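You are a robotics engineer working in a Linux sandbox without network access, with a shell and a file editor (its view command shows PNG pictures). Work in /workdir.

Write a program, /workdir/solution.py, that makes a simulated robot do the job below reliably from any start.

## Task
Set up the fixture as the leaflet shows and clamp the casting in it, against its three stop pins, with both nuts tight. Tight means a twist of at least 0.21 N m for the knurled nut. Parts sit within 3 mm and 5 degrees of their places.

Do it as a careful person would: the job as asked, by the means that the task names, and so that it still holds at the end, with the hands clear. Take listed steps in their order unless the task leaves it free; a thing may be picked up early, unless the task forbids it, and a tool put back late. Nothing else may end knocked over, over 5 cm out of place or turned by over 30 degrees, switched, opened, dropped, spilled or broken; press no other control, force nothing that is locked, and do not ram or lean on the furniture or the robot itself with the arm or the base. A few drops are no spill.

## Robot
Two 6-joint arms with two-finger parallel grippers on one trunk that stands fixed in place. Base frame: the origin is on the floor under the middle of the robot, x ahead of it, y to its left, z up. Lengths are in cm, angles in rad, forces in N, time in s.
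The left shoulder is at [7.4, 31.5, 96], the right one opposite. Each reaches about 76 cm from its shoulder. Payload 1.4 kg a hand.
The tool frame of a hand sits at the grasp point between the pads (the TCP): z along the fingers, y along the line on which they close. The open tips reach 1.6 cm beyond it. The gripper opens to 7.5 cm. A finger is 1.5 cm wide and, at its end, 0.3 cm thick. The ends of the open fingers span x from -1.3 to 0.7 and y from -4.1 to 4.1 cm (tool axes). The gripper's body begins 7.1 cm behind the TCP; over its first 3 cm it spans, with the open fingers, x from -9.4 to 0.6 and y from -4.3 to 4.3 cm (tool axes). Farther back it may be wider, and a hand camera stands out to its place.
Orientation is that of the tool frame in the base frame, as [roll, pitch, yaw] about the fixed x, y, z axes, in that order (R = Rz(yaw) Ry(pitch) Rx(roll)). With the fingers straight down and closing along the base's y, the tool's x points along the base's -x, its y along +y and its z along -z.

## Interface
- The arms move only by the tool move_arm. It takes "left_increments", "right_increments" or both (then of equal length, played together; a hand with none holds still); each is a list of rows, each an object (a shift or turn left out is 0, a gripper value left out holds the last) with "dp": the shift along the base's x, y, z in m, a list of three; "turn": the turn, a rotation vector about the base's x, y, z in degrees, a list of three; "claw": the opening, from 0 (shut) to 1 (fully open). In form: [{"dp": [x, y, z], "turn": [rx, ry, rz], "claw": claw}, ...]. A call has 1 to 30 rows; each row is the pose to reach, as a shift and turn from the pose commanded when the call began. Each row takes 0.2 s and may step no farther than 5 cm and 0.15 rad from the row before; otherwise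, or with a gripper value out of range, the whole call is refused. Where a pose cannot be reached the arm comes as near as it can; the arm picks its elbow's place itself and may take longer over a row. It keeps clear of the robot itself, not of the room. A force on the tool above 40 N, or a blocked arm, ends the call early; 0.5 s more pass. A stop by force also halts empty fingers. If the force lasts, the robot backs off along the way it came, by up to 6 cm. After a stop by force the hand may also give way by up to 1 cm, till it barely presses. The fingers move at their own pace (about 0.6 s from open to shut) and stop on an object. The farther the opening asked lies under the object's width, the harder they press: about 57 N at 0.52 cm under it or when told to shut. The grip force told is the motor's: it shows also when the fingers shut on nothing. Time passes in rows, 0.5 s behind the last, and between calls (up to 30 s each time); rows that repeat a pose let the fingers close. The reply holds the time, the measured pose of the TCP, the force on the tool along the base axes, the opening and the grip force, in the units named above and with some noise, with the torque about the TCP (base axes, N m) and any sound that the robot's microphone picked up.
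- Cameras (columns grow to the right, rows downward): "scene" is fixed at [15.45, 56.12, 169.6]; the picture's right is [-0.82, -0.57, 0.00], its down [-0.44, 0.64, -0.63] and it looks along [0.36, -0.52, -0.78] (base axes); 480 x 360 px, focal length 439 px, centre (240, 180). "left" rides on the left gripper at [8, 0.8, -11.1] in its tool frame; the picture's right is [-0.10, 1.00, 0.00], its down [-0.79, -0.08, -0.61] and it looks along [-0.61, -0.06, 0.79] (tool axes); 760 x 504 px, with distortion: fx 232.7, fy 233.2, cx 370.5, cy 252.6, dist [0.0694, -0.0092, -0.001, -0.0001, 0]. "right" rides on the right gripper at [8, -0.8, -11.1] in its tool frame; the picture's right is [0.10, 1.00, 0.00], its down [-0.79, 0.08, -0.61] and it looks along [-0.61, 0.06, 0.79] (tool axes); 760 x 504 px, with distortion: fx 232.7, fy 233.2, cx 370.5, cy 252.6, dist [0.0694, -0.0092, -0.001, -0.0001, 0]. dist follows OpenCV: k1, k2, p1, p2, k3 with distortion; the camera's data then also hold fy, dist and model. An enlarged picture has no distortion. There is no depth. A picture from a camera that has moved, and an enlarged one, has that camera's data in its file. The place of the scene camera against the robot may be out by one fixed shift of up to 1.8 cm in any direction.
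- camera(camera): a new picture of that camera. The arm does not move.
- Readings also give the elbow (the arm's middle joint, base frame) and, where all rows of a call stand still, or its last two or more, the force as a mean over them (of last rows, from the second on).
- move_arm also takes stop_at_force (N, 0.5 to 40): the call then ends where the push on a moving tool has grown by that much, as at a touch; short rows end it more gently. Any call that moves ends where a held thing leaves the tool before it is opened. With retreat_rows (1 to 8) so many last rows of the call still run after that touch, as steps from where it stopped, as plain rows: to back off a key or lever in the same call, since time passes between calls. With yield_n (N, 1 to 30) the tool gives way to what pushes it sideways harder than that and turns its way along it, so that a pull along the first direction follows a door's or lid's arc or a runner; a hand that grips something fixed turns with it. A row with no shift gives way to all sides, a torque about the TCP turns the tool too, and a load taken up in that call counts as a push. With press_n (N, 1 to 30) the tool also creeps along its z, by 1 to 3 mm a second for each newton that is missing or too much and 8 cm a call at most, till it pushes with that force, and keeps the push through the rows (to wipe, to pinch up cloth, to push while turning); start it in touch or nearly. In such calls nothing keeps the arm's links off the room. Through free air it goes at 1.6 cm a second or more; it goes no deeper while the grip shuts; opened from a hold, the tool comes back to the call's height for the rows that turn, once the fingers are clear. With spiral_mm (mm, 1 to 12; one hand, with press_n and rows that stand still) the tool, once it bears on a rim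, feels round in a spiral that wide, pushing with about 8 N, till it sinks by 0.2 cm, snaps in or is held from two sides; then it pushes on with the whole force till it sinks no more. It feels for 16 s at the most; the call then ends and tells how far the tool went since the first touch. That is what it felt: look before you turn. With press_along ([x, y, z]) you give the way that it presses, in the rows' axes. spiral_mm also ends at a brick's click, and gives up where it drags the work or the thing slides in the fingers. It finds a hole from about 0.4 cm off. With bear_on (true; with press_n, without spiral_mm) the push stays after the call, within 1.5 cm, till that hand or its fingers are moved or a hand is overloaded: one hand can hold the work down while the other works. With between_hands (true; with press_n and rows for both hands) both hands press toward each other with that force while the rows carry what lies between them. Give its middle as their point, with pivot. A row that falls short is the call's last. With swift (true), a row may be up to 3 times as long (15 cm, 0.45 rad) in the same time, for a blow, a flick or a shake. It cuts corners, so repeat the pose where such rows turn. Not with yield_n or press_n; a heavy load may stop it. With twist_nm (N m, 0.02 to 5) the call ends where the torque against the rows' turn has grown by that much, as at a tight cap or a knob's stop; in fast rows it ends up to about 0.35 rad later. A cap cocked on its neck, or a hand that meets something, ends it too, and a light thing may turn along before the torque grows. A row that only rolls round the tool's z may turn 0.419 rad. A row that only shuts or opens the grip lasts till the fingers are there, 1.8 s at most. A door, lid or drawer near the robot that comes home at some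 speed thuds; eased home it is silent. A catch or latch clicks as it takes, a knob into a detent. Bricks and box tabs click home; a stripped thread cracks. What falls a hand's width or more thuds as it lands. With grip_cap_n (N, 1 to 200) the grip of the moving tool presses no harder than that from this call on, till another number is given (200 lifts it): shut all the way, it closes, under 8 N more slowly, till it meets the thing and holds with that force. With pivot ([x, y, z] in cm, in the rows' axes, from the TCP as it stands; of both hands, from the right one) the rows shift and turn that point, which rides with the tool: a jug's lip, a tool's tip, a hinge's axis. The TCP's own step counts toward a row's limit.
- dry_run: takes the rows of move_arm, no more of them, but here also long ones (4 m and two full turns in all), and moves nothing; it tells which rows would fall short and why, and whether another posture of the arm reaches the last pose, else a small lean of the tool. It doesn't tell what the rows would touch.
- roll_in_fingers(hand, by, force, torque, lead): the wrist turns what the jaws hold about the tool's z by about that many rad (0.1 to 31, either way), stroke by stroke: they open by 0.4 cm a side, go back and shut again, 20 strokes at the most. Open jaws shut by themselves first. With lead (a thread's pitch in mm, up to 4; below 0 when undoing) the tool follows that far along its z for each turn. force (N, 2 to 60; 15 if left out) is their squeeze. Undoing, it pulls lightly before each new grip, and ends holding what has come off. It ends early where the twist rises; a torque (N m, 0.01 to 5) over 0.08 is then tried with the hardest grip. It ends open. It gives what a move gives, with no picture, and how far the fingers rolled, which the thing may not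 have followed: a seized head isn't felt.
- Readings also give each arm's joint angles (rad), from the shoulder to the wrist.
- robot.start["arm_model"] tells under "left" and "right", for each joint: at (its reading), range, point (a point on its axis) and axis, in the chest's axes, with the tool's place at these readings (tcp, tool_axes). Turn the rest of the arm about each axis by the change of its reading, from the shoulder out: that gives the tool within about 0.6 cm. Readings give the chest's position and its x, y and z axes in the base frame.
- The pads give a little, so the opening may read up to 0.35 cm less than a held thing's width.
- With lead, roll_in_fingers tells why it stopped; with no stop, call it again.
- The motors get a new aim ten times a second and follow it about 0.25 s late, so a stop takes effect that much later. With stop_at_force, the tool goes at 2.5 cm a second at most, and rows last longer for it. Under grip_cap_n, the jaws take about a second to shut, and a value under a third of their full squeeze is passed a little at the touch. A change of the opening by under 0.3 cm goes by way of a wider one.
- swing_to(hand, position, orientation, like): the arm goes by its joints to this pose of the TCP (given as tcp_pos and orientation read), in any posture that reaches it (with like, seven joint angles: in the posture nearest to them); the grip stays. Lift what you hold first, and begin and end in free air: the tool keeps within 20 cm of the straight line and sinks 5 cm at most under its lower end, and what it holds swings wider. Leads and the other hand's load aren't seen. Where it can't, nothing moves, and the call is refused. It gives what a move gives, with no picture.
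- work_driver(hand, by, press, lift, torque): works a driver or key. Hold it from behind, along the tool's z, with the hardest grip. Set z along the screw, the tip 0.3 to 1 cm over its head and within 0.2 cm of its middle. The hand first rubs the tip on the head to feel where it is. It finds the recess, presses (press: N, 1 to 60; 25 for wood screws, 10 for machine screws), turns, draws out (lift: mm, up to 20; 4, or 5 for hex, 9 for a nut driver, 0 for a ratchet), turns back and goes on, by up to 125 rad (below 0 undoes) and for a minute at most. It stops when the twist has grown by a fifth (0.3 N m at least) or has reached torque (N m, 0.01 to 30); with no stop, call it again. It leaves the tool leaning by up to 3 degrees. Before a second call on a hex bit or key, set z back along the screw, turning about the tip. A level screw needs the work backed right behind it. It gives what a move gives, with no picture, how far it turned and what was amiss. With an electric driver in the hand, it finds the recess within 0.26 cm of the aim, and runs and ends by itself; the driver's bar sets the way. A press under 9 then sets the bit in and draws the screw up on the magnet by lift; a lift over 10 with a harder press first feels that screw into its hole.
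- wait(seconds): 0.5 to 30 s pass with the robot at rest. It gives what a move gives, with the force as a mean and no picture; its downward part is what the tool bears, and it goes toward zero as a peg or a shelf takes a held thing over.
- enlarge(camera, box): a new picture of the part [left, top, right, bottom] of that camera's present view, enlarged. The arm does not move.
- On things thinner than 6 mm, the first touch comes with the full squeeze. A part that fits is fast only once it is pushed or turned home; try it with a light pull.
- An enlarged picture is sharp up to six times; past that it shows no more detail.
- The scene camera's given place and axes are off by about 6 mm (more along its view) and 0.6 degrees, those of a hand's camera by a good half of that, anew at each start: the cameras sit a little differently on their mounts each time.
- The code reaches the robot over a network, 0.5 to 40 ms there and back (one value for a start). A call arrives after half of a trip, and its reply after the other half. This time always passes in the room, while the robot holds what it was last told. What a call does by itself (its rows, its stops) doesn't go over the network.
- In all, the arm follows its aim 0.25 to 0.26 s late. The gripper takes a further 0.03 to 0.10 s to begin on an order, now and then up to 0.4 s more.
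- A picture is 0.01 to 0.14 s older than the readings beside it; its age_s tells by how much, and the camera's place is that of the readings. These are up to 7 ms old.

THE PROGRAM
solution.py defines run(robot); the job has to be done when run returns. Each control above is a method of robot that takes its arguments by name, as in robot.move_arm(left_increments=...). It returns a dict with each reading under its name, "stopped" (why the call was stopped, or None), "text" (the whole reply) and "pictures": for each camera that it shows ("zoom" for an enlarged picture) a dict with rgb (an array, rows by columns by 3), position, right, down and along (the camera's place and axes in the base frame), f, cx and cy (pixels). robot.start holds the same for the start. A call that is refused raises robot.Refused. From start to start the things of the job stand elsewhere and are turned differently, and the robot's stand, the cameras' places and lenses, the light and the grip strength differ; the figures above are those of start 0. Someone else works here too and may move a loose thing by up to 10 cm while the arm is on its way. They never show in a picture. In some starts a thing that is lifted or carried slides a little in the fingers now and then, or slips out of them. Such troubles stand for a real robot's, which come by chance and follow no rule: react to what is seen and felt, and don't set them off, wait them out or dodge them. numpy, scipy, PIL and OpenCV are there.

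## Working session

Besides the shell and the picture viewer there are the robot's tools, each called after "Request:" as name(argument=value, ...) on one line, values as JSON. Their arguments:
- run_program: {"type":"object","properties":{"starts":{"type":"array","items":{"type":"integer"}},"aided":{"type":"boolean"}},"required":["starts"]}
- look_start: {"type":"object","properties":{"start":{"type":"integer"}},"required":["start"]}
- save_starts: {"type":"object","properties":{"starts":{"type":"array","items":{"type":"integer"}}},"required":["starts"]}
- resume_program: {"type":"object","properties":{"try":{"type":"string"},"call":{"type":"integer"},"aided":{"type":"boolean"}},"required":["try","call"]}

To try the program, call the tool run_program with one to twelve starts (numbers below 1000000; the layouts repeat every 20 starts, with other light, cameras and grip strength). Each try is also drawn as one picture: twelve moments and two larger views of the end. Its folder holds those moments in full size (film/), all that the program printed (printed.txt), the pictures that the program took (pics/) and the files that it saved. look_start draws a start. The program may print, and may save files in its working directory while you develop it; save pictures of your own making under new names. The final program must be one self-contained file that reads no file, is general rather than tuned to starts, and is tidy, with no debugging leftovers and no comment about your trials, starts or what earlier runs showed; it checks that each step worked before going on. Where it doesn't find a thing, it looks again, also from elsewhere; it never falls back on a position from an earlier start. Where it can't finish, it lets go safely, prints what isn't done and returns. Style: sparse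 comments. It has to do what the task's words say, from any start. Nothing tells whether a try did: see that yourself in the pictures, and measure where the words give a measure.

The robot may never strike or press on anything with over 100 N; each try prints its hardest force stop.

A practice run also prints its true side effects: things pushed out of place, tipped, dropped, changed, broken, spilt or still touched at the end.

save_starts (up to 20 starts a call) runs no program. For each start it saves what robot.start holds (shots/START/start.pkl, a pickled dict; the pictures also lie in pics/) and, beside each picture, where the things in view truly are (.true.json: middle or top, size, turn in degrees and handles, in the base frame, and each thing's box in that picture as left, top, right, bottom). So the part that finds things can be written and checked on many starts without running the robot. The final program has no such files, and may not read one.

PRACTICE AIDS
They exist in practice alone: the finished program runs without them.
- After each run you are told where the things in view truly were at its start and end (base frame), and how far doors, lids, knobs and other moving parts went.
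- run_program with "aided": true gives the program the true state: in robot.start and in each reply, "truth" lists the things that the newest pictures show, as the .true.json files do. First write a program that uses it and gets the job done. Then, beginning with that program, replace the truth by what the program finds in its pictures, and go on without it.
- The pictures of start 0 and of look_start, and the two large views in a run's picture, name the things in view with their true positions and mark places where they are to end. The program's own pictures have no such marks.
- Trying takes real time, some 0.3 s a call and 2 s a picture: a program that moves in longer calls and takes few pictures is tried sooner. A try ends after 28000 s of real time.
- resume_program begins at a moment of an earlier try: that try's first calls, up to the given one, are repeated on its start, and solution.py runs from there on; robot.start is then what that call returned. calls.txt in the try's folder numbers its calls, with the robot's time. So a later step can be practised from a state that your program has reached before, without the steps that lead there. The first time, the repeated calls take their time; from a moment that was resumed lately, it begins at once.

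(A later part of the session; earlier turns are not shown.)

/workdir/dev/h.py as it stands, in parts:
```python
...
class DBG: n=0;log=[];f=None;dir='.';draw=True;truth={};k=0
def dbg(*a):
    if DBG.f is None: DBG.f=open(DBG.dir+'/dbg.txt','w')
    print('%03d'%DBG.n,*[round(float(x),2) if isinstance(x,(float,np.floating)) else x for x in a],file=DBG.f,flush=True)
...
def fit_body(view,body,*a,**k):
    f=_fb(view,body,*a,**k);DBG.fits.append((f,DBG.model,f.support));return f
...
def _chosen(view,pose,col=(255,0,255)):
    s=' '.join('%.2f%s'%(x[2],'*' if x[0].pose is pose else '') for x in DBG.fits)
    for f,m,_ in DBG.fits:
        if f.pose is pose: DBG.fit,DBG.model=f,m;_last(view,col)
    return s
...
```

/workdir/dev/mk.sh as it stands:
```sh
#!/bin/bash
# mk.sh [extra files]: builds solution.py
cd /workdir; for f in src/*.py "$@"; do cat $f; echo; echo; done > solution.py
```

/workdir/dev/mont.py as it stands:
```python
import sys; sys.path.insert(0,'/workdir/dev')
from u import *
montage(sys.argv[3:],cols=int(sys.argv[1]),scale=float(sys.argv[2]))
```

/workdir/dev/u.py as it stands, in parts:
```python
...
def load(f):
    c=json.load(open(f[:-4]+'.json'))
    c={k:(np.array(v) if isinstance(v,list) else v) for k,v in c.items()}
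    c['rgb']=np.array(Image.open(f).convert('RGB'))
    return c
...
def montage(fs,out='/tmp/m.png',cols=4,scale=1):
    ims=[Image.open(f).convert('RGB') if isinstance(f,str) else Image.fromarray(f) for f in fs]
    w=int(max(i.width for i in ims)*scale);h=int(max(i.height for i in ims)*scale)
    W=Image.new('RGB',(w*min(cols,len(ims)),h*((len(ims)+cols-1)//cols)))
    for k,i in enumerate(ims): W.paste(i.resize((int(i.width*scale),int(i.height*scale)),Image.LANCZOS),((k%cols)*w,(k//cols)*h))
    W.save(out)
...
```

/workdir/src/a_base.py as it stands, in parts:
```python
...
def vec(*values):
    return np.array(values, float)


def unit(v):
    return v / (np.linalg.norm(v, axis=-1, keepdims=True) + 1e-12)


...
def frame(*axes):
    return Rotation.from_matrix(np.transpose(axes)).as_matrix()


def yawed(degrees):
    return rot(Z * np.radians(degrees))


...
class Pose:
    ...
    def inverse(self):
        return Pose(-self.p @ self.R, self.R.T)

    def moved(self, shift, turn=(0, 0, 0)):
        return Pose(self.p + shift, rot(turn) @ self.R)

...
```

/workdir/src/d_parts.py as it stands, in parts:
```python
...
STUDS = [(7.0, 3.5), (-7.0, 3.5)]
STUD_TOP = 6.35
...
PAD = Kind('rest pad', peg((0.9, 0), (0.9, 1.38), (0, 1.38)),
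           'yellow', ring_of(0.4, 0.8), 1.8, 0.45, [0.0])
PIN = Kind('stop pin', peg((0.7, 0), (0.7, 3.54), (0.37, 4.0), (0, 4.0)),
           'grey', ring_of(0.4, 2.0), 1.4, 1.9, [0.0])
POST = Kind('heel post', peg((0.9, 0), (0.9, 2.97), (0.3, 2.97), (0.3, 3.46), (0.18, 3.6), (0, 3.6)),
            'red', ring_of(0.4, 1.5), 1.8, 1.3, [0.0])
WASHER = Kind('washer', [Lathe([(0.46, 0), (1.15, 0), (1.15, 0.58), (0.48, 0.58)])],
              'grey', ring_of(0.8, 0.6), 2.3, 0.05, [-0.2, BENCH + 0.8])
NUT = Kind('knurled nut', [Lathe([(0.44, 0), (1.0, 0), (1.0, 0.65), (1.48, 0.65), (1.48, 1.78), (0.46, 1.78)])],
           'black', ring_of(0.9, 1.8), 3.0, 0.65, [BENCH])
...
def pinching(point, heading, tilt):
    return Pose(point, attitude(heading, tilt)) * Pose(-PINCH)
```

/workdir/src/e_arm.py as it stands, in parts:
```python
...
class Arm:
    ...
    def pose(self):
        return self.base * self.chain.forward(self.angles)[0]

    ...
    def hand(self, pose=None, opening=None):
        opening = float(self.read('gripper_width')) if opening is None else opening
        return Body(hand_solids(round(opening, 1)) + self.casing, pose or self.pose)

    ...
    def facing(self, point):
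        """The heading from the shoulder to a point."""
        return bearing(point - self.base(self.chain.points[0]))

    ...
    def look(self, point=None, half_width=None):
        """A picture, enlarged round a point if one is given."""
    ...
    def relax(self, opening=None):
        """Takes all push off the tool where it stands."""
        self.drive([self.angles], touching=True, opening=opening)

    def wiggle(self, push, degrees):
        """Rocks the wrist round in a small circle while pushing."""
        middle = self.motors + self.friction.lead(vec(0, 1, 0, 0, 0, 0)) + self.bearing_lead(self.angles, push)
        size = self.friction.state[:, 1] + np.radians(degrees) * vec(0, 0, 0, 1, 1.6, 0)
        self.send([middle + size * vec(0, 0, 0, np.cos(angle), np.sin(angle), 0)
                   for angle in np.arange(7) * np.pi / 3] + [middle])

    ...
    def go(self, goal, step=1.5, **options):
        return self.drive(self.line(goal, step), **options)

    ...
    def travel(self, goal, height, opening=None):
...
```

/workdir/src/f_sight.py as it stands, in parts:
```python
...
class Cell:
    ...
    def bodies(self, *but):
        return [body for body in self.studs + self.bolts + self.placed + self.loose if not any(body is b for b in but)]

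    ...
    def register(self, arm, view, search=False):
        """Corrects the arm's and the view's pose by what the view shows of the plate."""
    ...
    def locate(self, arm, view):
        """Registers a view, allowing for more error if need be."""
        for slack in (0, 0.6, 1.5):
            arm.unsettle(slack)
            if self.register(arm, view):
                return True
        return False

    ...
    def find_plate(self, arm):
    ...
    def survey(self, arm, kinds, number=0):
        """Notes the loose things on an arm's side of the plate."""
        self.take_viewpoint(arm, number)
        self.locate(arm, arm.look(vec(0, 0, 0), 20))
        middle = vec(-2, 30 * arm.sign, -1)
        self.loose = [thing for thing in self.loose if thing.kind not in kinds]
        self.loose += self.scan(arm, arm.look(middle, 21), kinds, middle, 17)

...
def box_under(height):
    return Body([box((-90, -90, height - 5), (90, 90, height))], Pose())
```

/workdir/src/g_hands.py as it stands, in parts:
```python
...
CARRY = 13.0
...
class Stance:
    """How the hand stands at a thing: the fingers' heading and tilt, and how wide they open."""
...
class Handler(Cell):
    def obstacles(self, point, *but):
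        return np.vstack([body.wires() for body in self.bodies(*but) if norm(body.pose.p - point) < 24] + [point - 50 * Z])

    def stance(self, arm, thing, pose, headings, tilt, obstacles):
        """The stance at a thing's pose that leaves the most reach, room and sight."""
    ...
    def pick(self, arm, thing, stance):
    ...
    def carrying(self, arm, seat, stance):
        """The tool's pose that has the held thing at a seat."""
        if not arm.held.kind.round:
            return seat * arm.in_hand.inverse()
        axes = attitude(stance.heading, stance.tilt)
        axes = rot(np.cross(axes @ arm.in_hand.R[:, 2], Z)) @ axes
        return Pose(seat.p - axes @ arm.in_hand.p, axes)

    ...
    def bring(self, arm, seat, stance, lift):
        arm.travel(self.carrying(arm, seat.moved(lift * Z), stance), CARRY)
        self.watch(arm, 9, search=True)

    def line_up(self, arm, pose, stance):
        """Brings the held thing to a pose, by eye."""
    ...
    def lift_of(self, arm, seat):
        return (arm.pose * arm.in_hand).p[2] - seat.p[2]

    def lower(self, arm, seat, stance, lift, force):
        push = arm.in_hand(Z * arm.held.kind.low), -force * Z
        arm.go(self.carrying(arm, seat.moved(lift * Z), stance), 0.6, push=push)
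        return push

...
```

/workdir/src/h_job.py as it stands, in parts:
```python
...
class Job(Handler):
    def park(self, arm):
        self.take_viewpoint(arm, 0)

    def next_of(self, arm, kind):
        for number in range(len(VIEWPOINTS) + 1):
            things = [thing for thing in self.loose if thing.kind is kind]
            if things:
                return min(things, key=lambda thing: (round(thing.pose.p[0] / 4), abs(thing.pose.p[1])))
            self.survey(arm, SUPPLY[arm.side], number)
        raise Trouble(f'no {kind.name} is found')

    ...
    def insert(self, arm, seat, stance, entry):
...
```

```bash
cd /workdir; awk '/PLAN washer/{p=1} p' runs/022_start4/dbg.txt | cut -c1-200 | grep -v -e '  back' -e '  stroke' | head -190
```

```text
355 PLAN washer [ 2.12 39.81 -1.20] [ 7.00  3.50  4.16] h11 t35 o4.3 m0.80 h-27 t35 o3.5 m0.07 3.78
356   travel l [-0.14 -0.22 -0.57 -0.05  0.83  0.06] elb 1.78 fr [-0.13 -0.39 -0.13 -0.22  0.01  0.04] [ 0.19  0.90  0.54  0.55  0.35  0.39]
357  again washer True 0.54* 0.41 0.26 [-0.27 -0.13  0.57  1.08  0.78 -0.00]
359  again washer True 0.54* [-0.40  0.20  0.15 -0.34  1.09  0.00]
360   nudge [-0.45  0.07 -0.65] -> [ 0.00  0.04 -0.07] [-0.40 -0.50 -0.10]
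361   grip 0 2.15 58.2 [-0.05  0.07 -0.07  0.21  0.13  0.16]
362   go [-0.03  0.01 -0.31  0.00  0.44 -0.09] F [-1.10  0.50 -2.40]
363   travel l [ 0.07  0.15 -0.46  0.35 -0.05 -0.03] elb 0.98 fr [-0.13 -0.15 -0.14 -0.23 -0.00  0.04] [ 0.19  1.00  0.54  0.54  0.34  0.33]
364  reg l True 0.62 87 [-0.15  0.03 -0.05  0.13  0.33 -0.53]
364  held True 0.96* [-0.13 -0.01 -0.08 -0.10 -0.31  0.07] at [ 6.82  3.33  9.10] 0.26 -38.14
365   go [ 0.07 -0.12  0.00  0.04 -0.05 -0.11] F [ 0.40  0.30  1.20]
366  reg l True 0.95 97 [ 0.14  0.03  0.05 -0.06 -0.26  0.06]
366  held True 0.68* [-0.00  0.02  0.01 -0.14 -0.12  0.09] at [ 7.09  3.66  6.79] 0.39 -37.47
367   nudge [-0.09 -0.16 -0.19] -> [ 0.06 -0.05 -0.03] [ 0.40  0.10  0.10]
368   nudge [ 0.06 -0.05 -0.03] -> [ 0.03 -0.04 -0.02] [ 0.50  0.10 -0.30]
369   go [ 0.09 -0.18  0.21 -0.16 -0.20  0.05] F [-7.30  2.20  1.60]
369   lift 1.73 [-0.09  0.19]
369   lift 1.73 [-0.09  0.19]
370   go [ 0.08 -0.10  0.11  0.07 -0.31  0.03] F [-1.50  1.60  4.80]
370   lift -0.01 [-0.09  0.10]
372   grip 3.5 3.56 0.0 [-0.00 -0.00  0.02 -0.03 -0.02 -0.01]
373   go [-0.03  0.03 -0.12  0.17  0.35  0.00] F [-1.00  0.50 -2.00]
374  reg l True 0.7 130 [-0.03  0.03 -0.07 -0.05  0.15 -0.04]
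374 INSPECT washer True 0.83* 0.43 0.31 [-0.07  0.07 -0.19 -0.14 -0.61 -0.00]
374 PLAN washer [ 7.50 39.82 -1.20] [-7.00  3.50  4.16] h10 t23 o4.3 m0.80 h-79 t23 o3.5 m0.18 4.49
375   travel l [-0.01 -0.35  0.11 -0.26 -0.31  0.04] elb 1.01 fr [-0.10 -0.05 -0.19 -0.19 -0.04  0.00] [ 0.17  0.88  0.62  0.62  0.33  0.31]
376  again washer True 0.56* 0.37 0.31 [-0.66 -0.07  0.37  1.18  1.04  0.00]
378  again washer True 0.59* [-0.16  0.11  0.24 -0.25  0.97  0.00]
379   nudge [-0.12  0.03  0.02] -> [ 0.15  0.03 -0.09] [ 0.30 -0.70  0.40]
380   nudge [ 0.15  0.03 -0.09] -> [-0.28 -0.09 -0.16] [ 0.00  0.20 -0.00]
381   nudge [-0.28 -0.09 -0.16] -> [-0.22  0.03 -0.12] [ 0.40  0.10  0.10]
382   nudge [-0.22  0.03 -0.12] -> [-0.12 -0.00 -0.16] [ 0.20 -0.10  0.20]
383   nudge [-0.12 -0.00 -0.16] -> [-0.09 -0.01 -0.08] [ 0.20 -0.20  0.30]
384   grip 0 2.16 58.0 [ 0.01  0.00 -0.02  0.02 -0.06  0.00]
385   go [-0.01 -0.03  0.03 -0.07 -0.24 -0.04] F [-1.20 -0.50 -1.20]
386   travel l [-0.00  0.18 -0.22  0.14  0.39 -0.05] elb 1.32 fr [-0.11 -0.00 -0.21 -0.09 -0.00  0.01] [ 0.17  0.89  0.61  0.53  0.29  0.24]
387  reg l True 0.74 149 [-0.04 -0.48 -0.34 -0.37 -0.01  0.45]
387  held True 0.86* [-0.05 -0.01 -0.04  0.18 -0.18 -0.08] at [-7.03  2.80  8.49] 0.77 -88.24
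388   go [-0.01 -0.03  0.04 -0.06 -0.30 -0.19] F [-0.30 -0.50  2.00]
389  reg l True 0.86 166 [ 0.06 -0.02  0.05 -0.12 -0.06  0.09]
389  held True 0.59* [ 0.02  0.00 -0.02  0.21  0.06 -0.09] at [-6.94  3.54  6.77] 0.47 -88.46
390   nudge [-0.06 -0.04 -0.17] -> [ 0.04 -0.06  0.10] [-0.10 -0.80 -0.20]
391   go [ 0.18 -0.33  0.39 -0.57 -0.51 -0.22] F [ 3.80 -1.70  2.00]
391   lift 1.55 [-0.20  0.34]
391   lift 1.55 [-0.20  0.34]
392   go [ 0.01 -0.19 -1.32 -0.19  0.04 -0.08] F [  1.70   0.80  10.10]
392   lift 1.42 [-0.01  0.20]
393   lift 1.46 [-0.03  0.12]
395   grip 3.5 3.58 0.0 [ 0.08 -0.06  0.02 -0.17 -0.25 -0.00]
396   go [ 0.03 -0.01 -0.04  0.06  0.17  0.10] F [ 0.90 -0.40 -2.10]
397  reg l True 0.7 219 [-0.01  0.02 -0.04  0.16 -0.00  0.07]
397 INSPECT washer False 0.14 0.12 0.17* [ 0.04  0.02  0.96 -0.10  0.09  0.00]
397 STROKES 44 23.37 -76.63
398   travel l [ 0.09 -0.06  0.20 -0.11  0.03 -0.22] elb 2.49 fr [-0.09 -0.14 -0.27 -0.01 -0.11 -0.15] [ 0.15  0.74  0.64  0.53  0.28  0.26]
399  again knurled nut True 0.69* 0.37 0.29 [-0.30 -0.30 -0.19  0.82  1.01  0.00]
401  again knurled nut True 0.68* [-0.07  0.12 -0.07 -1.01 -0.13  0.00]
402   nudge [ 0.17  0.01 -0.53] -> [ 0.16 -0.03  0.08] [-0.20  0.00 -0.10]
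403   nudge [ 0.16 -0.03  0.08] -> [-0.10  0.06 -0.11] [-0.00  0.70  0.00]
404   grip 0 2.81 57.8 [-0.05  0.01 -0.02  0.11  0.03 -0.24]
405   go [ 0.08 -0.03 -0.03 -0.17 -0.12  0.13] F [ 0.80  0.40 -3.20]
406   travel l [ 0.14 -0.12  0.04 -0.16 -0.37  0.13] elb 1.19 fr [-0.07 -0.11 -0.36  0.05 -0.08 -0.08] [ 0.16  0.75  0.60  0.50  0.29  0.28]
407  reg l True 0.77 82 [-0.03  0.41  0.45  1.14  0.07 -0.47]
407  held True 0.66* 0.68 0.71 [-0.04  0.01 -0.00  0.09 -0.17 -0.08] at [ 6.84  4.07  8.99] 1.2 18.15
408   go [ 0.33 -0.18  0.45 -0.42 -1.05  0.35] F [-1.80  1.10  1.20]
409  reg l True 0.89 82 [ 0.05  0.06  0.01 -0.19 -0.02  0.15]
409  held True 0.78* [-0.02  0.01  0.03 -0.03 -0.04  0.04] at [ 6.73  3.76  6.29] 1.03 18.54
410   nudge [ 0.27 -0.26  0.31] -> [ 0.14 -0.09  0.16] [ 0.10 -0.70  0.40]
411   nudge [ 0.14 -0.09  0.16] -> [ 0.11 -0.07  0.19] [ 0.20 -0.60  0.40]
412   nudge [ 0.11 -0.07  0.19] -> [ 0.08 -0.04  0.10] [ 0.20 -0.50  0.40]
413   nudge [ 0.08 -0.04  0.10] -> [ 0.03  0.02  0.09] [ 0.30 -0.40  0.50]
414  reg l True 0.92 92 [-0.02 -0.00 -0.04 -0.02  0.08 -0.03]
414  held True 0.72* [-0.02  0.00  0.02  0.01  0.00 -0.00] at [ 6.98  3.48  6.46] 0.62 18.16
415   go [ 0.03  0.05 -0.09  0.32 -0.09  0.26] F [ 0.00  0.40  4.60]
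415   lift 0.61 [-0.03 -0.06]
416   lift 0.62 [ 0.02 -0.04]
417   lift 0.55 [-0.09  0.02]
418  reg l True 0.84 51 [ 0.13 -0.11 -0.09 -0.79  0.01 -0.07]
418  held True 0.78* [-0.00 -0.01  0.00  0.03 -0.07 -0.02] at [ 7.03  3.37  6.05] 0.52 -56.21
421  reg l True 0.88 65 [-0.12  0.14  0.19  0.72  0.10 -0.05]
421 INSPECT knurled nut False 0.36* 0.34 0.32 [-0.03  0.04 -0.07 -0.07 -0.56 -0.00]
432  reg l True 0.8 44 [-0.29 -0.23  0.22  0.10  0.02  0.11]
432 INSPECT knurled nut False 0.38* 0.34 0.35 [ 0.00 -0.05 -0.08  0.02  0.06 -0.00]
443  reg l True 0.84 47 [ 0.25  0.21 -0.13 -0.12 -0.04 -0.03]
443 INSPECT knurled nut False 0.42* 0.34 0.25 [-0.02 -0.01 -0.02  0.07 -0.07  0.00]
454  reg l True 0.81 42 [ 0.01 -0.01 -0.02  0.03 -0.05  0.02]
454 INSPECT knurled nut False 0.35* 0.35 0.27 [-0.03  0.00  0.02 -0.02 -0.53  0.00]
465  reg l False 0.8 40 [ 0.00  0.00  0.00  0.00  0.00  0.00]
465  reg l True 0.8 41 [-0.01  0.01 -0.00  0.09  0.02 -0.05]
465 INSPECT knurled nut False 0.40* 0.35 0.25 [-0.03  0.09 -0.07 -0.15 -0.18 -0.00]
468  reg l True 0.79 42 [-0.00 -0.01  0.01 -0.08  0.03 -0.01]
468 INSPECT knurled nut False 0.40* 0.34 0.30 [-0.02  0.10 -0.05 -0.48 -0.04  0.00]
471  reg l True 0.84 43 [ 0.02  0.04  0.01 -0.04 -0.02  0.13]
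471 INSPECT knurled nut False 0.32 0.38* 0.23 [ 0.01 -0.01  0.52 -0.03 -0.11  0.00]
474  reg l True 0.83 43 [-0.02 -0.03 -0.04  0.06  0.03 -0.07]
474 INSPECT knurled nut False 0.34* 0.33 0.25 [ 0.01 -0.01  0.08 -0.53 -0.41  0.00]
477  reg l False 0.83 40 [ 0.00  0.00  0.00  0.00  0.00  0.00]
477  reg l True 0.85 41 [ 0.02  0.02  0.05 -0.01 -0.04  0.01]
477 INSPECT knurled nut False 0.37* 0.37 0.28 [ 0.00 -0.00  0.03 -0.29  0.10 -0.00]
480  reg l True 0.84 42 [-0.01 -0.01  0.00  0.03  0.01 -0.05]
480 INSPECT knurled nut False 0.40 0.33* 0.27 [-0.01  0.05  0.49 -0.39 -0.22 -0.00]
483  reg l True 0.82 42 [-0.02 -0.02 -0.03 -0.05  0.06 -0.02]
483 INSPECT knurled nut False 0.41* 0.32 0.30 [-0.02  0.12 -0.03 -0.18  0.21  0.00]
486  reg l False 0.78 40 [ 0.00  0.00  0.00  0.00  0.00  0.00]
486  reg l False 0.78 40 [ 0.00  0.00  0.00  0.00  0.00  0.00]
486  reg l False 0.78 40 [ 0.00  0.00  0.00  0.00  0.00  0.00]
486 INSPECT knurled nut False 0.40 0.37* 0.28 [-0.00  0.06  0.52  0.04  0.13  0.00]
489  reg l True 0.83 44 [-0.27 -0.20  0.13  0.15 -0.01  0.18]
489 INSPECT knurled nut False 0.45 0.42* 0.31 [ 0.03 -0.06  0.48  0.10  0.24  0.00]
492  reg l True 0.8 47 [-0.09 -0.11  0.09 -0.07  0.06 -0.03]
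492 INSPECT knurled nut True 0.51* 0.38 0.36 [ 0.00 -0.03 -0.05  0.05  0.06  0.00]
495  reg l True 0.77 50 [-0.12 -0.11  0.10 -0.07  0.10 -0.10]
495 INSPECT knurled nut False 0.43 0.40* 0.38 [ 0.00 -0.04  0.48  0.04  0.33  0.00]
498  reg l True 0.85 56 [-0.07 -0.03 -0.01  0.10 -0.03  0.12]
498 INSPECT knurled nut False 0.45 0.42* 0.35 [-0.02 -0.08  0.48 -0.06  0.26  0.00]
501  reg l True 0.77 50 [-0.03 -0.04 -0.03 -0.01  0.03 -0.03]
501 INSPECT knurled nut True 0.51* 0.40 0.35 [-0.00 -0.01 -0.10  0.31  0.30  0.00]
504  reg l True 0.81 55 [ 0.05  0.07 -0.02  0.00 -0.03  0.06]
504 INSPECT knurled nut False 0.51 0.44* 0.35 [ 0.03 -0.05  0.51 -0.17  0.02 -0.00]
507  reg l True 0.67 50 [-0.15 -0.12  0.11 -0.01  0.10 -0.08]
507 INSPECT knurled nut False 0.49* 0.44 0.39 [ 0.01 -0.05  0.00 -0.06 -0.07 -0.00]
510  reg l True 0.74 55 [-0.04 -0.02  0.06 -0.12 -0.05  0.05]
510 INSPECT knurled nut False 0.43 0.48* 0.38 [ 0.04 -0.08  0.55 -0.35  0.28  0.00]
513  reg l True 0.75 58 [-0.05 -0.05 -0.06  0.04 -0.04  0.00]
513 INSPECT knurled nut False 0.42* 0.35 0.35 [ 0.03 -0.03  0.07  0.16  0.17 -0.00]
516  reg l True 0.71 53 [-0.02 -0.02  0.01  0.03 -0.04 -0.02]
516 INSPECT knurled nut False 0.36* 0.34 0.34 [ 0.04 -0.05  0.07 -0.26 -0.35 -0.00]
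519  reg l True 0.76 59 [ 0.01  0.03  0.04 -0.03 -0.02  0.00]
519 INSPECT knurled nut True 0.56* 0.40 0.37 [ 0.02 -0.05  0.15 -0.12 -0.07  0.00]
522  reg l True 0.75 58 [ 0.02  0.02 -0.02  0.05 -0.06  0.02]
522 INSPECT knurled nut True 0.52* 0.40 0.37 [ 0.01 -0.03  0.10 -0.18 -0.18 -0.00]
525  reg l True 0.73 55 [ 0.00  0.01  0.01 -0.01 -0.01 -0.04]
525 INSPECT knurled nut False 0.47* 0.38 0.40 [ 0.02 -0.08  0.09 -0.23 -0.24  0.00]
528  reg l True 0.73 56 [-0.03 -0.02 -0.02 -0.01  0.02 -0.05]
528 INSPECT knurled nut True 0.51* 0.36 0.34 [ 0.03 -0.04  0.12  0.10  0.31 -0.00]
531  reg l True 0.77 60 [ 0.23  0.26 -0.13  0.05 -0.13  0.09]
531 INSPECT knurled nut False 0.51 0.42* 0.41 [-0.02  0.04  0.57  0.16 -0.44  0.00]
534  reg l True 0.65 51 [ 0.06  0.10 -0.02 -0.34  0.16  0.07]
534 INSPECT knurled nut False 0.46* 0.33 0.37 [-0.01  0.09  0.02 -0.41  0.42 -0.00]
537  reg l True 0.72 53 [ 0.02  0.05  0.01 -0.04  0.04 -0.00]
537 INSPECT knurled nut False 0.43 0.39* 0.37 [-0.01  0.05  0.57  0.23  0.39  0.00]
538 STOPPED stopped in row 11 (left hand): the held thing left the tool; the commanded pose is now the measured one
541   nudge [ 0.21 -0.33  0.19] -> [ 0.01 -0.19 -0.01] [-0.70  0.20 -0.50]
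542   nudge [ 0.01 -0.19 -0.01] -> [-0.13  0.02 -0.07] [-0.20  0.50 -0.30]
543   grip 0 0.73 58.2 [-0.01  0.12  0.11  0.41 -0.01  0.08]
545   tighten 0 0.06 [ 0.00  0.03  0.00] [ 5.90 -5.30  0.20] -0.04
547   tighten 10 0.13 [-0.06 -0.04  0.09] [ 4.70 -4.10 -0.10] -0.27
549   tighten 20 0.2 [ 0.00 -0.03  0.15] [ 5.20 -4.10  0.60] -0.41
551   tighten 30 0.2 [-0.06 -0.05  0.16] [ 4.30 -3.50  0.80] -0.86
553   tighten 40 0.33 [-0.08 -0.13  0.31] [ 2.30 -2.20 -0.40] -0.94
555   tighten 50 0.32 [-0.01 -0.22  0.27] [ 4.90 -3.70  0.60] -1.75
557   tighten 50 0.32 [-0.06 -0.18  0.27] [ 4.80 -3.90  0.00] -2.28
559   grip 4.6 4.61 0.1 [ 0.07 -0.04  0.01 -0.11 -0.21 -0.04]
560   go [ 0.03 -0.03  0.53 -0.41 -0.56 -0.18] F [-0.30  0.40 -1.10]
561  reg l True 0.89 73 [-0.01 -0.09 -0.02  0.23 -0.16 -0.22]
561 INSPECT knurled nut False 0.45* 0.48 0.35 [ 0.01 -0.04  0.05  0.13 -0.73 -0.00]
561 STROKES 11 35.85 -104.15
562   go [ 0.06 -0.05  0.11  0.27  0.73  0.32] F [-0.50  0.60 -3.70]
564   travel l [-0.33  0.07  0.25  0.13  0.69  0.15] elb 1.91 fr [ 0.03 -0.15 -0.38 -0.36  0.05 -0.13] [ 0.19  1.00  0.48  0.56  0.34  0.36]
565  again knurled nut True 0.70* 0.38 [-0.47 -0.20 -0.05 -0.17  0.45 -0.00]
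567  again knurled nut True 0.81* [ 0.09  0.06 -0.05  0.45 -0.41  0.00]
568   nudge [-0.25  0.16 -0.61] -> [-0.12  0.00  0.10] [-0.60 -0.10  0.10]
569   grip 0 2.89 57.8 [ 0.15  0.00 -0.02  0.01 -0.30 -0.00]
570   go [-0.38  0.03 -0.14  0.04  0.61  0.00] F [ 0.00  0.40 -2.00]
571   travel l [ 0.08  0.13 -0.13  0.12  0.17  0.13] elb 0.95 fr [-0.10 -0.17 -0.33 -0.24  0.00 -0.13] [ 0.15  0.97  0.53  0.48  0.32  0.36]
572  reg l True 0.72 202 [ 0.42  0.12 -0.20  0.07 -0.05  0.14]
572  held True 0.83* 0.83 0.76 [ 0.00 -0.01  0.02  0.02 -0.17 -0.01] at [-6.65  3.48  8.46] 0.4 3.57
573   go [-0.17  0.10 -0.05  0.25  0.45  0.06] F [ 3.60 -2.10  0.20]
574  reg l True 0.99 203 [ 0.07  0.13 -0.03  0.16  0.03  0.10]
574  held True 0.80* [ 0.01 -0.01  0.01 -0.02 -0.36  0.01] at [-6.76  3.51  6.76] 0.79 3.6
575   nudge [-0.24 -0.01 -0.16] -> [-0.06  0.02 -0.07] [ 0.20  0.30  0.00]
576   go [-0.11  0.00  0.75 -0.09  0.07 -0.23] F [-0.20 -0.20  0.60]
576   lift -0.23 [ 0.11  0.00]
576   lift -0.23 [ 0.11  0.00]
577   lift -0.2 [-0.03 -0.12]
578  reg l True 0.93 112 [ 0.09  0.05 -0.00 -0.07 -0.10  0.17]
578  held True 0.82* [ 0.00  0.00 -0.01  0.13 -0.26 -0.02] at [-6.93  3.43  5.39] 0.64 -100.85
581  reg l True 0.94 151 [-0.09 -0.10  0.07  0.01  0.11 -0.21]
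581 INSPECT knurled nut True 0.79* 0.31 0.37 [ 0.06  0.01 -0.12  0.26 -0.24  0.00]
592  reg l True 0.78 114 [ 0.52  0.39 -0.37 -0.31 -0.07  0.03]
592 INSPECT knurled nut True 0.55* 0.55 0.32 [ 0.04 -0.03  0.19 -0.25  0.67 -0.00]
603  reg l True 0.75 122 [ 0.08  0.10 -0.07 -0.11  0.08  0.02]
603 INSPECT knurled nut True 0.48 0.54* 0.37 [-0.01 -0.07  0.47  0.04 -0.11 -0.00]
614  reg l True 0.74 122 [ 0.00 -0.00 -0.00  0.10 -0.03 -0.07]
614 INSPECT knurled nut True 0.54* 0.51 0.30 [ 0.06 -0.09 -0.01 -0.23  0.32  0.00]
615 STOPPED stopped in row 16 (left hand): the held thing left the tool; the commanded pose is now the measured one
618   nudge [ 0.00  0.22  0.31] -> [ 0.23 -0.06 -0.06] [ 0.70  1.00  0.10]
619   nudge [ 0.23 -0.06 -0.06] -> [ 0.03 -0.01  0.57] [ 1.00  1.80 -0.50]
620   nudge [ 0.03 -0.01  0.57] -> [ 0.33 -0.16  0.26] [ 1.20  1.90 -0.30]
621   nudge [ 0.33 -0.16  0.26] -> [ 0.10 -0.06  0.33] [ 1.60  2.80 -0.00]
622   nudge [ 0.10 -0.06  0.33] -> [ 0.40 -0.14  0.47] [ 1.80  2.60  0.20]
```

```bash
cd /workdir; python3 dev/mont.py 2 0.9 runs/022_start4/o_{389,397,414,418}.jpg; cat dev/u.py | head -60; cat dev/lib.py; cat dev/fake.py | head -120
```

```text
import numpy as np, json, glob, cv2, pickle
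from PIL import Image
def load(f):
    c=json.load(open(f[:-4]+'.json'))
    c={k:(np.array(v) if isinstance(v,list) else v) for k,v in c.items()}
    c['rgb']=np.array(Image.open(f).convert('RGB'))
    return c
def ray(c,u,v):
    if 'dist' in c:
        K=np.array([[c['f'],0,c['cx']],[0,c.get('fy',c['f']),c['cy']],[0,0,1]])
        x,y=cv2.undistortPoints(np.array([[[u,v]]],float),K,np.array(c['dist']))[0,0]
    else: x,y=(u-c['cx'])/c['f'],(v-c['cy'])/c.get('fy',c['f'])
    return c['right']*x+c['down']*y+c['along']
def onz(c,u,v,z):
    d=ray(c,u,v); return c['position']+d*(z-c['position'][2])/d[2]
def montage(fs,out='/tmp/m.png',cols=4,scale=1):
    ims=[Image.open(f).convert('RGB') if isinstance(f,str) else Image.fromarray(f) for f in fs]
    w=int(max(i.width for i in ims)*scale);h=int(max(i.height for i in ims)*scale)
    W=Image.new('RGB',(w*min(cols,len(ims)),h*((len(ims)+cols-1)//cols)))
    for k,i in enumerate(ims): W.paste(i.resize((int(i.width*scale),int(i.height*scale)),Image.LANCZOS),((k%cols)*w,(k//cols)*h))
    W.save(out)
def proj(c,P):
    d=np.asarray(P,float)-c['position']
    z=d@c['along'];x=d@c['right']/z;y=d@c['down']/z
    if 'dist' in c:
        k1,k2,p1,p2,k3=c['dist'];r=x*x+y*y;s=1+k1*r+k2*r*r
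        x,y=x*s+2*p1*x*y+p2*(r+2*x*x),y*s+p1*(r+2*y*y)+2*p2*x*y
    return np.stack([c['cx']+c['f']*x,c['cy']+c.get('fy',c['f'])*y],-1)
def ortho(c,x0,x1,y0,y1,z,s):
    X,Y=np.meshgrid(np.arange(x1,x0,-1/s),np.arange(y1,y0,-1/s),indexing='ij')
    uv=proj(c,np.stack([X,Y,X*0+z],-1)).astype(np.float32)
    return cv2.remap(c['rgb'],uv[...,0],uv[...,1],cv2.INTER_CUBIC)
def plot(series,size=(600,300),title=''):
    im=np.full((size[1],size[0],3),255,np.uint8)
    X=np.concatenate([np.asarray(s[0],float) for s in series]);Y=np.concatenate([np.asarray(s[1],float) for s in series])
    x0,x1,y0,y1=X.min(),X.max()+1e-9,Y.min(),Y.max()+1e-9
    cols=[(200,0,0),(0,140,0),(0,0,220),(200,120,0),(150,0,150),(0,150,150),(0,0,0)]
    if y0<0<y1: v=int(size[1]-20-(0-y0)/(y1-y0)*(size[1]-40)); cv2.line(im,(0,v),(size[0],v),(200,200,200))
    for k,(x,y) in enumerate(series):
        P=np.c_[20+(np.asarray(x)-x0)/(x1-x0)*(size[0]-40),size[1]-20-(np.asarray(y)-y0)/(y1-y0)*(size[1]-40)].astype(np.int32)
        cv2.polylines(im,[P],False,cols[k%7],1,cv2.LINE_AA)
    cv2.putText(im,f'{title} x {x0:.3g}..{x1:.3g} y {y0:.3g}..{y1:.3g}',(5,13),0,.45,(0,0,0),1,cv2.LINE_AA)
    return im
import sys,glob,pickle,json,time; sys.path.insert(0,'/workdir/dev')
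import u
for _f in sorted(glob.glob('/workdir/src/[a-y]_*.py')): exec(compile(open(_f).read(),_f,'exec'))
from scipy.optimize import least_squares
np.set_printoptions(precision=3,suppress=True,linewidth=200)
def readpose(c): return Pose(c['position'],Rotation.from_matrix(np.array([c['right'],c['down'],c['along']]).T).as_matrix())
def draw(v,P,im=None,col=(255,0,255),cam=None):
    im=v.rgb.copy() if im is None else im
    for p in v.project(P,cam):
        if np.abs(p).max()<5000: cv2.circle(im,(int(round(p[0]*8)),int(round(p[1]*8))),6,col,-1,cv2.LINE_AA,3)
    return im
def ortho(v,x0,x1,y0,y1,z,s,grid=1):
    A,B=np.meshgrid(np.arange(x1,x0,-1/s),np.arange(y1,y0,-1/s),indexing='ij')
    im=sample(v.rgb,v.project(np.stack([A,B,A*0+z],-1)))
    if grid:
        for k in np.arange(np.ceil(x0+.01),x1,grid): im[int(round((x1-k)*s))%im.shape[0],::5]=(0,255,0) if k%5 else (255,0,0)
        for k in np.arange(np.ceil(y0+.01),y1,grid): im[::5,int(round((y1-k)*s))%im.shape[1]]=(0,255,0) if k%5 else (255,0,0)
    return im
# smoke test: runs solution.py on a recorded start with a crude kinematic robot; pictures come from a recorded run in order
```

View /tmp/m.png

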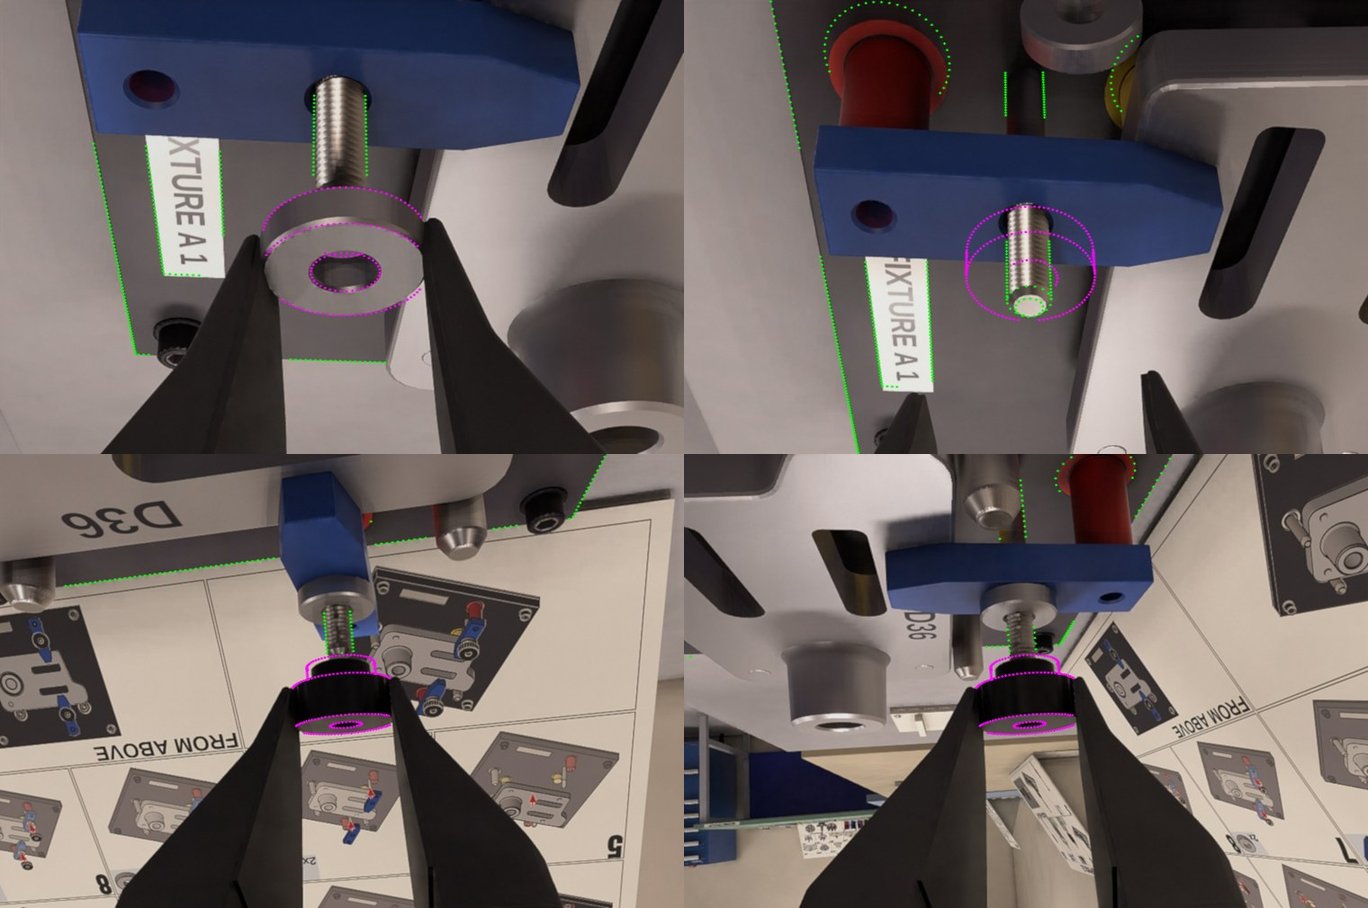

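```bash
cd /workdir; python3 -c "
import sys;sys.path.insert(0,'dev')
from u import *
ims=[np.array(Image.open('runs/022_start4/o_%d.jpg'%n))[100:340,280:480] for n in (414,418,421)]+[np.array(Image.open('runs/022_start4/o_%d.jpg'%n))[100:400,280:480] for n in (578,)]
montage(ims,cols=4,scale=2.2)"; ls runs/022_start4/pics | tail -5; cat shots/0/pics/000_scene.true.json 2>/dev/null| head -c 1500; ls shots | head -30
```

```text
661_zoom.png
673_zoom.json
673_zoom.png
709_zoom.json
709_zoom.png
{"time_s": 0.0, "things": [{"name": "rest pad", "centre": [53.3, 31.7, 76.0], "size": [1.8, 1.8, 2.8], "yaw": -90.0, "tilt": 0, "foot_top_z": [74.6, 77.4], "box": [154, 299, 163, 309]}, {"name": "rest pad", "centre": [53.3, 22.7, 76.0], "size": [1.8, 1.8, 2.8], "yaw": -90.0, "tilt": 0, "foot_top_z": [74.6, 77.4], "box": [180, 269, 189, 278]}, {"name": "rest pad", "centre": [58.7, 27.2, 76.0], "size": [1.8, 1.8, 2.8], "yaw": -90.0, "tilt": 0, "foot_top_z": [74.6, 77.4], "box": [149, 271, 158, 281]}, {"name": "stop pin", "centre": [58.7, 31.7, 77.3], "size": [1.4, 1.4, 5.4], "yaw": -90.0, "tilt": 0, "foot_top_z": [74.6, 80.0], "box": [135, 282, 144, 295]}, {"name": "stop pin", "centre": [58.8, 18.3, 77.3], "size": [1.4, 1.4, 5.4], "yaw": -90.0, "tilt": 0, "foot_top_z": [74.6, 80.0], "box": [174, 239, 182, 252]}, {"name": "stop pin", "centre": [53.3, 18.3, 77.3], "size": [1.4, 1.4, 5.4], "yaw": -90.0, "tilt": 0, "foot_top_z": [74.6, 80.0], "box": [193, 251, 200, 264]}, {"name": "heel post", "centre": [53.3, 27.2, 77.1], "size": [1.8, 1.8, 5.0], "yaw": -90.0, "tilt": 0, "foot_top_z": [74.6, 79.6], "box": [167, 280, 176, 293]}, {"name": "heel post", "centre": [58.7, 22.8, 77.1], "size": [1.8, 1.8, 5.0], "yaw": -90.0, "tilt": 0, "foot_top_z": [74.6, 79.6], "box": [161, 254, 171, 266]},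 {"name": "master casting", "centre": [46.4, -25.6, 76.3], "size": [17.0, 10.0, 4.6], "yaw": -85.0, "tilt": 0, "foot_top_z": [74.0, 78.6], "handles": [[46.8, -30.5, 77.4]], "box": [283, 150, 316, 182]0
1
10
11
12
13
14
15
16
17
18
19
2
3
4
5
6
7
8
9
```

View /tmp/m.png

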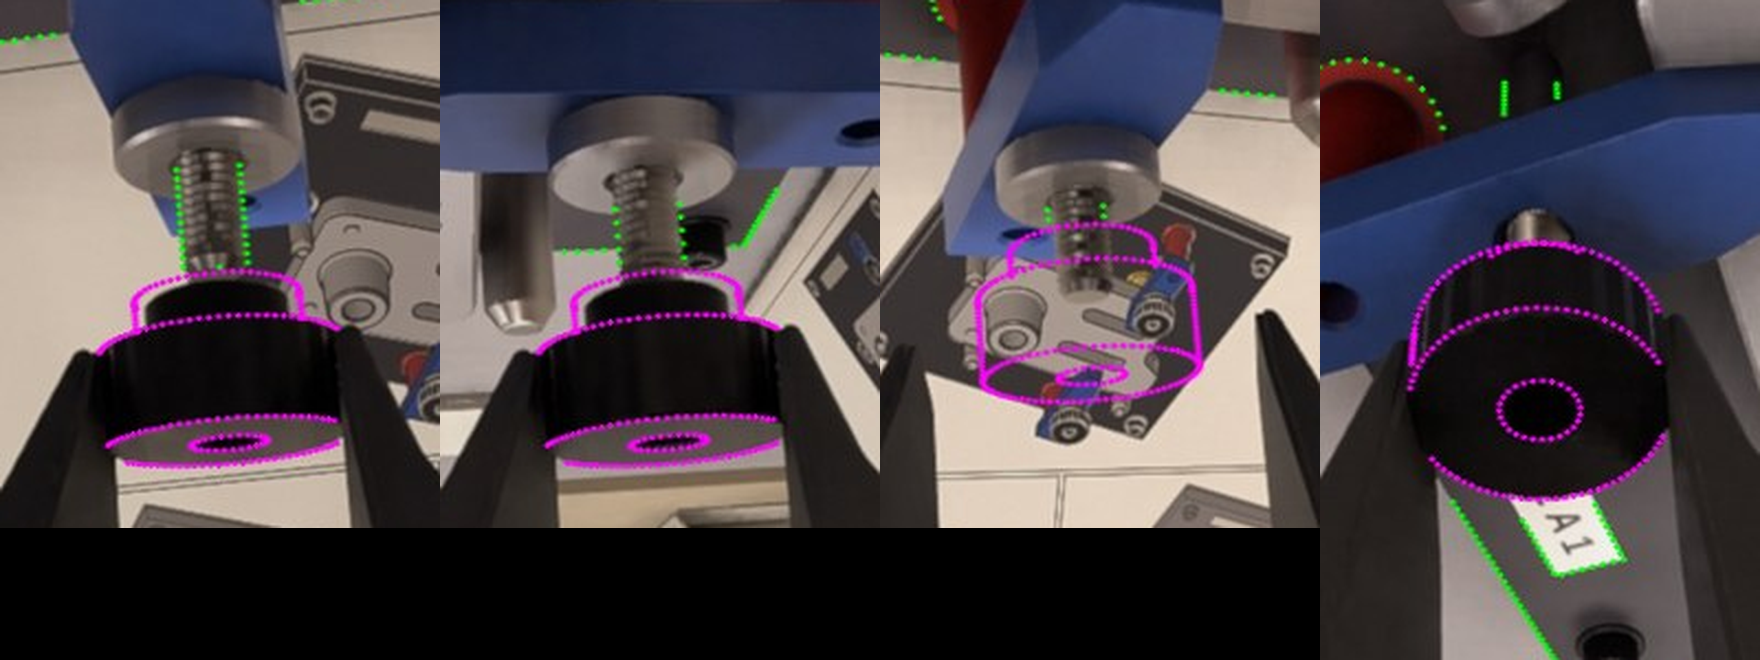

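```bash
cd /workdir; cp -r src /tmp/src_022; sed -i 's/(0.44, 0), (1.0, 0), (1.0, 0.65), (1.48, 0.65)/(0.44, 0), (0.86, 0), (0.86, 0.65), (1.48, 0.65)/' src/d_parts.py
cat > dev/x8.py <<'E'
def station(c):
    arm=c.right
    arm.travel(pinching(vec(0,-18,15),60,50),CARRY)
    c.locate(arm,arm.look(vec(0,0,2),18))
def witness(c,arm,stud):
    other,thing=c.right,arm.held
    thing.pose=arm.pose*arm.in_hand
    view=other.look(thing.middle-2*Z,4)
    keep=c.placed;c.placed=keep+[arm.hand(),thing]
    c.register(other,view);c.placed=keep
    ray=unit(thing.middle-(arm.pose*arm.mount).p);side=unit(np.cross(Z,ray))
    axes=frame(ray,side,np.cross(ray,side))
    DBG.fits=[]
    fit=fit_body(view,thing,thing.middle,axes,[.3,.03,.2,.015,.015,.015],[arm.hand()]+c.bodies(),.3)
    _chosen(view,fit.pose)
    sf=fit_body(view,stud,stud.pose(5*Z),axes,[.2,.01,.2,1e-4,1e-4,1e-4],[arm.hand(),thing,box_under(3)],.15)
    dbg(' WIT',fit.support,fit.count,fit.values*D,'stud',sf.support,sf.count,sf.values[:3],'ring-stud',fit.pose.p-stud.pose(STUD_TOP*Z),fit.pose.lean)
    if fit.support>.5: arm.in_hand=arm.pose.inverse()*thing.pose.moved(ray*fit.values[0])
    return fit
def run(robot):
    c=Job(robot);arm=c.left
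    for a in (c.right,c.left): c.park(a)
    c.find_plate(c.right);c.park(c.right)
    c.find_plate(arm);c.survey(arm,[PAD,PIN,POST,WASHER,NUT])
    station(c)
    kind=NUT if robot.start['t']==0 and MODE(robot)==0 else WASHER
    k=0 if kind is NUT else 1
    x,y=STUDS[k];seat=Pose((x,y,STUD_TOP));stud=c.studs[k]
    tilt=44 if kind is NUT else 23
    nut=c.next_of(arm,kind)
    s0=c.stance(arm,nut,nut.pose,arm.facing(nut.pose.p)+np.arange(-45,46,15),tilt,c.obstacles(nut.pose.p,nut))
    if not c.pick(arm,nut,s0): return
    s=Stance(-22 if k==0 else -10,tilt,5,0)
    w=c.watch
    def watch(arm,*a,**kw):
        r=w(arm,*a,**kw);witness(c,arm,stud);return r
    c.watch=watch
    c.bring(arm,seat,s,2.2)
    arm.go(c.carrying(arm,seat.moved(.4*Z),s),.6)
    for off in [(.35,0),(0,.35),(-.25,0),(0,-.25),(.15,0),(0,.15),(-.12,0),(0,0),(0,0),(0,0)]:
        dbg('TRIAL',off)
        aim=seat.moved(yawed(s.heading)@vec(*off,0))
        c.line_up(arm,aim.moved(.2*Z),s);c.watch(arm)
        arm.go(c.carrying(arm,aim.moved(-.35*Z),s),.3,touching=True);c.watch(arm)
        if c.lift_of(arm,seat)>-.3:
            push=c.lower(arm,aim,s,-.3,1.5);c.watch(arm)
            if c.lift_of(arm,seat)>-.45:
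                arm.wiggle(push,.7);c.watch(arm);c.lift_of(arm,seat)
        arm.relax()
        arm.go(c.carrying(arm,seat.moved(.45*Z),s),.4,touching=True)
def MODE(robot): return int(robot.start['left_tcp_pos'][0]*100)%2
E
python3 - <<'E'
import pickle
for s in range(20):
    st=pickle.load(open(f'/workdir/shots/{s}/start.pkl','rb'));print(s,st['left_tcp_pos'],int(st['left_tcp_pos'][0]*100)%2)
E
dev/mk.sh dev/x8.py dev/h.py
```

```text
0 [21.08, 51.11, 99.15] 0
1 [30.24, 25.1, 99.09] 0
2 [21.3, 51.3, 98.92] 0
3 [21.21, 51.31, 98.96] 1
4 [32.83, 29.83, 99.03] 1
5 [21.35, 51.27, 99.03] 1
6 [28.84, 26.41, 99.07] 0
7 [21.32, 51.43, 102.33] 0
8 [29.64, 26.12, 99.05] 0
9 [21.02, 50.98, 98.97] 0
10 [21.23, 51.43, 98.94] 1
11 [28.95, 26.67, 99.01] 1
12 [21.36, 51.34, 98.92] 0
13 [21.26, 50.86, 102.9] 0
14 [21.28, 51.36, 99.04] 0
15 [29.32, 26.15, 99.01] 0
16 [28.24, 27.52, 99.0] 0
17 [21.29, 51.34, 98.92] 1
18 [21.2, 51.43, 99.0] 0
19 [21.35, 51.27, 102.7] 1
```

Request:
run_program(starts=[0,3])

```text
start 0: the program ran to its end; ended at 219 s after 215 calls; force stops 0; side effects: fx nut1 is still touched; picture: runs/024_start0/film.png
truly, at the start (base frame, cm): rest pad middle [53.3, 31.7, 76.0], turned -90.0 degrees; rest pad middle [53.3, 22.7, 76.0], turned -90.0 degrees; rest pad middle [58.7, 27.2, 76.0], turned -90.0 degrees; stop pin middle [58.7, 31.7, 77.3], turned -90.0 degrees; stop pin middle [58.8, 18.3, 77.3], turned -90.0 degrees; stop pin middle [53.3, 18.3, 77.3], turned -90.0 degrees; heel post middle [53.3, 27.2, 77.1], turned -90.0 degrees; heel post middle [58.7, 22.8, 77.1], turned -90.0 degrees; master casting middle [46.4, -25.6, 76.3], turned -85.0 degrees; strap clamp middle [56.1, -38.3, 76.2], turned -96.0 degrees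; thick washer middle [53.4, 39.5, 76.1], turned -90.0 degrees; strap clamp middle [55.5, -43.6, 76.2], turned -93.0 degrees; thick washer middle [58.6, 39.5, 76.1], turned -90.0 degrees; knurled nut middle [44.8, 31.2, 74.9], turned -106.0 degrees; knurled nut middle [40.6, 16.6, 74.9], turned -86.0 degrees
truly, at the end (base frame, cm): rest pad middle [53.3, 31.7, 76.0], turned -90.0 degrees; rest pad middle [53.3, 22.7, 76.0], turned -90.0 degrees; rest pad middle [58.7, 27.2, 76.0], turned -90.0 degrees; stop pin middle [58.7, 31.7, 77.3], turned -90.0 degrees; stop pin middle [58.8, 18.3, 77.3], turned -90.0 degrees; stop pin middle [53.3, 18.3, 77.3], turned -90.0 degrees; heel post middle [53.3, 27.2, 77.1], turned -90.0 degrees; heel post middle [58.7, 22.8, 77.1], turned -90.0 degrees; master casting middle [46.4, -25.6, 76.3], turned -85.0 degrees; strap clamp middle [56.1, -38.3, 76.2], turned -96.0 degrees; thick washer middle [53.4, 39.5, 76.1], turned -90.0 degrees; strap clamp middle [55.5, -43.6, 76.2], turned -93.0 degrees; thick washer middle [58.6, 39.5, 76.1], turned -90.0 degrees; knurled nut middle [44.8, 31.2, 74.9], turned -106.0 degrees; knurled nut middle [58.9, 3.6, 83.2], turned -86.0 degrees; leaflet middle [81.2, -5.2, 87.3], turned -84.0 degrees

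start 3: the program ran to its end; ended at 193 s after 180 calls; force stops 0; side effects: fx washer0 is still touched; picture: runs/024_start3/film.png
truly, at the start (base frame, cm): rest pad middle [53.3, 31.7, 76.0], turned -90.0 degrees; rest pad middle [53.3, 22.7, 76.0], turned -90.0 degrees; rest pad middle [58.7, 27.2, 76.0], turned -90.0 degrees; stop pin middle [58.7, 31.7, 77.3], turned -90.0 degrees; stop pin middle [58.8, 18.3, 77.3], turned -90.0 degrees; stop pin middle [53.3, 18.3, 77.3], turned -90.0 degrees; heel post middle [53.3, 27.2, 77.1], turned -90.0 degrees; heel post middle [58.7, 22.8, 77.1], turned -90.0 degrees; master casting middle [57.8, -24.9, 76.3], turned -92.0 degrees; strap clamp middle [56.6, -37.0, 76.2], turned -88.0 degrees; thick washer middle [53.4, 39.5, 76.1], turned -90.0 degrees; strap clamp middle [55.3, -43.9, 76.2], turned -90.0 degrees; thick washer middle [58.6, 39.5, 76.1], turned -90.0 degrees; knurled nut middle [40.5, 23.7, 74.9], turned -82.0 degrees; knurled nut middle [47.2, 21.6, 74.9], turned -97.0 degrees
truly, at the end (base frame, cm): rest pad middle [53.3, 31.7, 76.0], turned -90.0 degrees; rest pad middle [53.3, 22.7, 76.0], turned -90.0 degrees; rest pad middle [58.7, 27.2, 76.0], turned -90.0 degrees; stop pin middle [58.7, 31.7, 77.3], turned -90.0 degrees; stop pin middle [58.8, 18.3, 77.3], turned -90.0 degrees; stop pin middle [53.3, 18.3, 77.3], turned -90.0 degrees; heel post middle [53.3, 27.2, 77.1], turned -90.0 degrees; heel post middle [58.7, 22.8, 77.1], turned -90.0 degrees; master casting middle [57.8, -24.9, 76.3], turned -92.0 degrees; strap clamp middle [56.6, -37.0, 76.2], turned -88.0 degrees; thick washer middle [44.5, 3.7, 83.4], turned -113.0 degrees; strap clamp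 middle [55.3, -43.9, 76.2], turned -90.0 degrees; thick washer middle [58.6, 39.5, 76.1], turned -90.0 degrees; knurled nut middle [40.5, 23.7, 74.9], turned -82.0 degrees; knurled nut middle [47.2, 21.6, 74.9], turned -97.0 degrees; leaflet middle [77.0, -8.4, 87.3], turned -89.0 degrees
```

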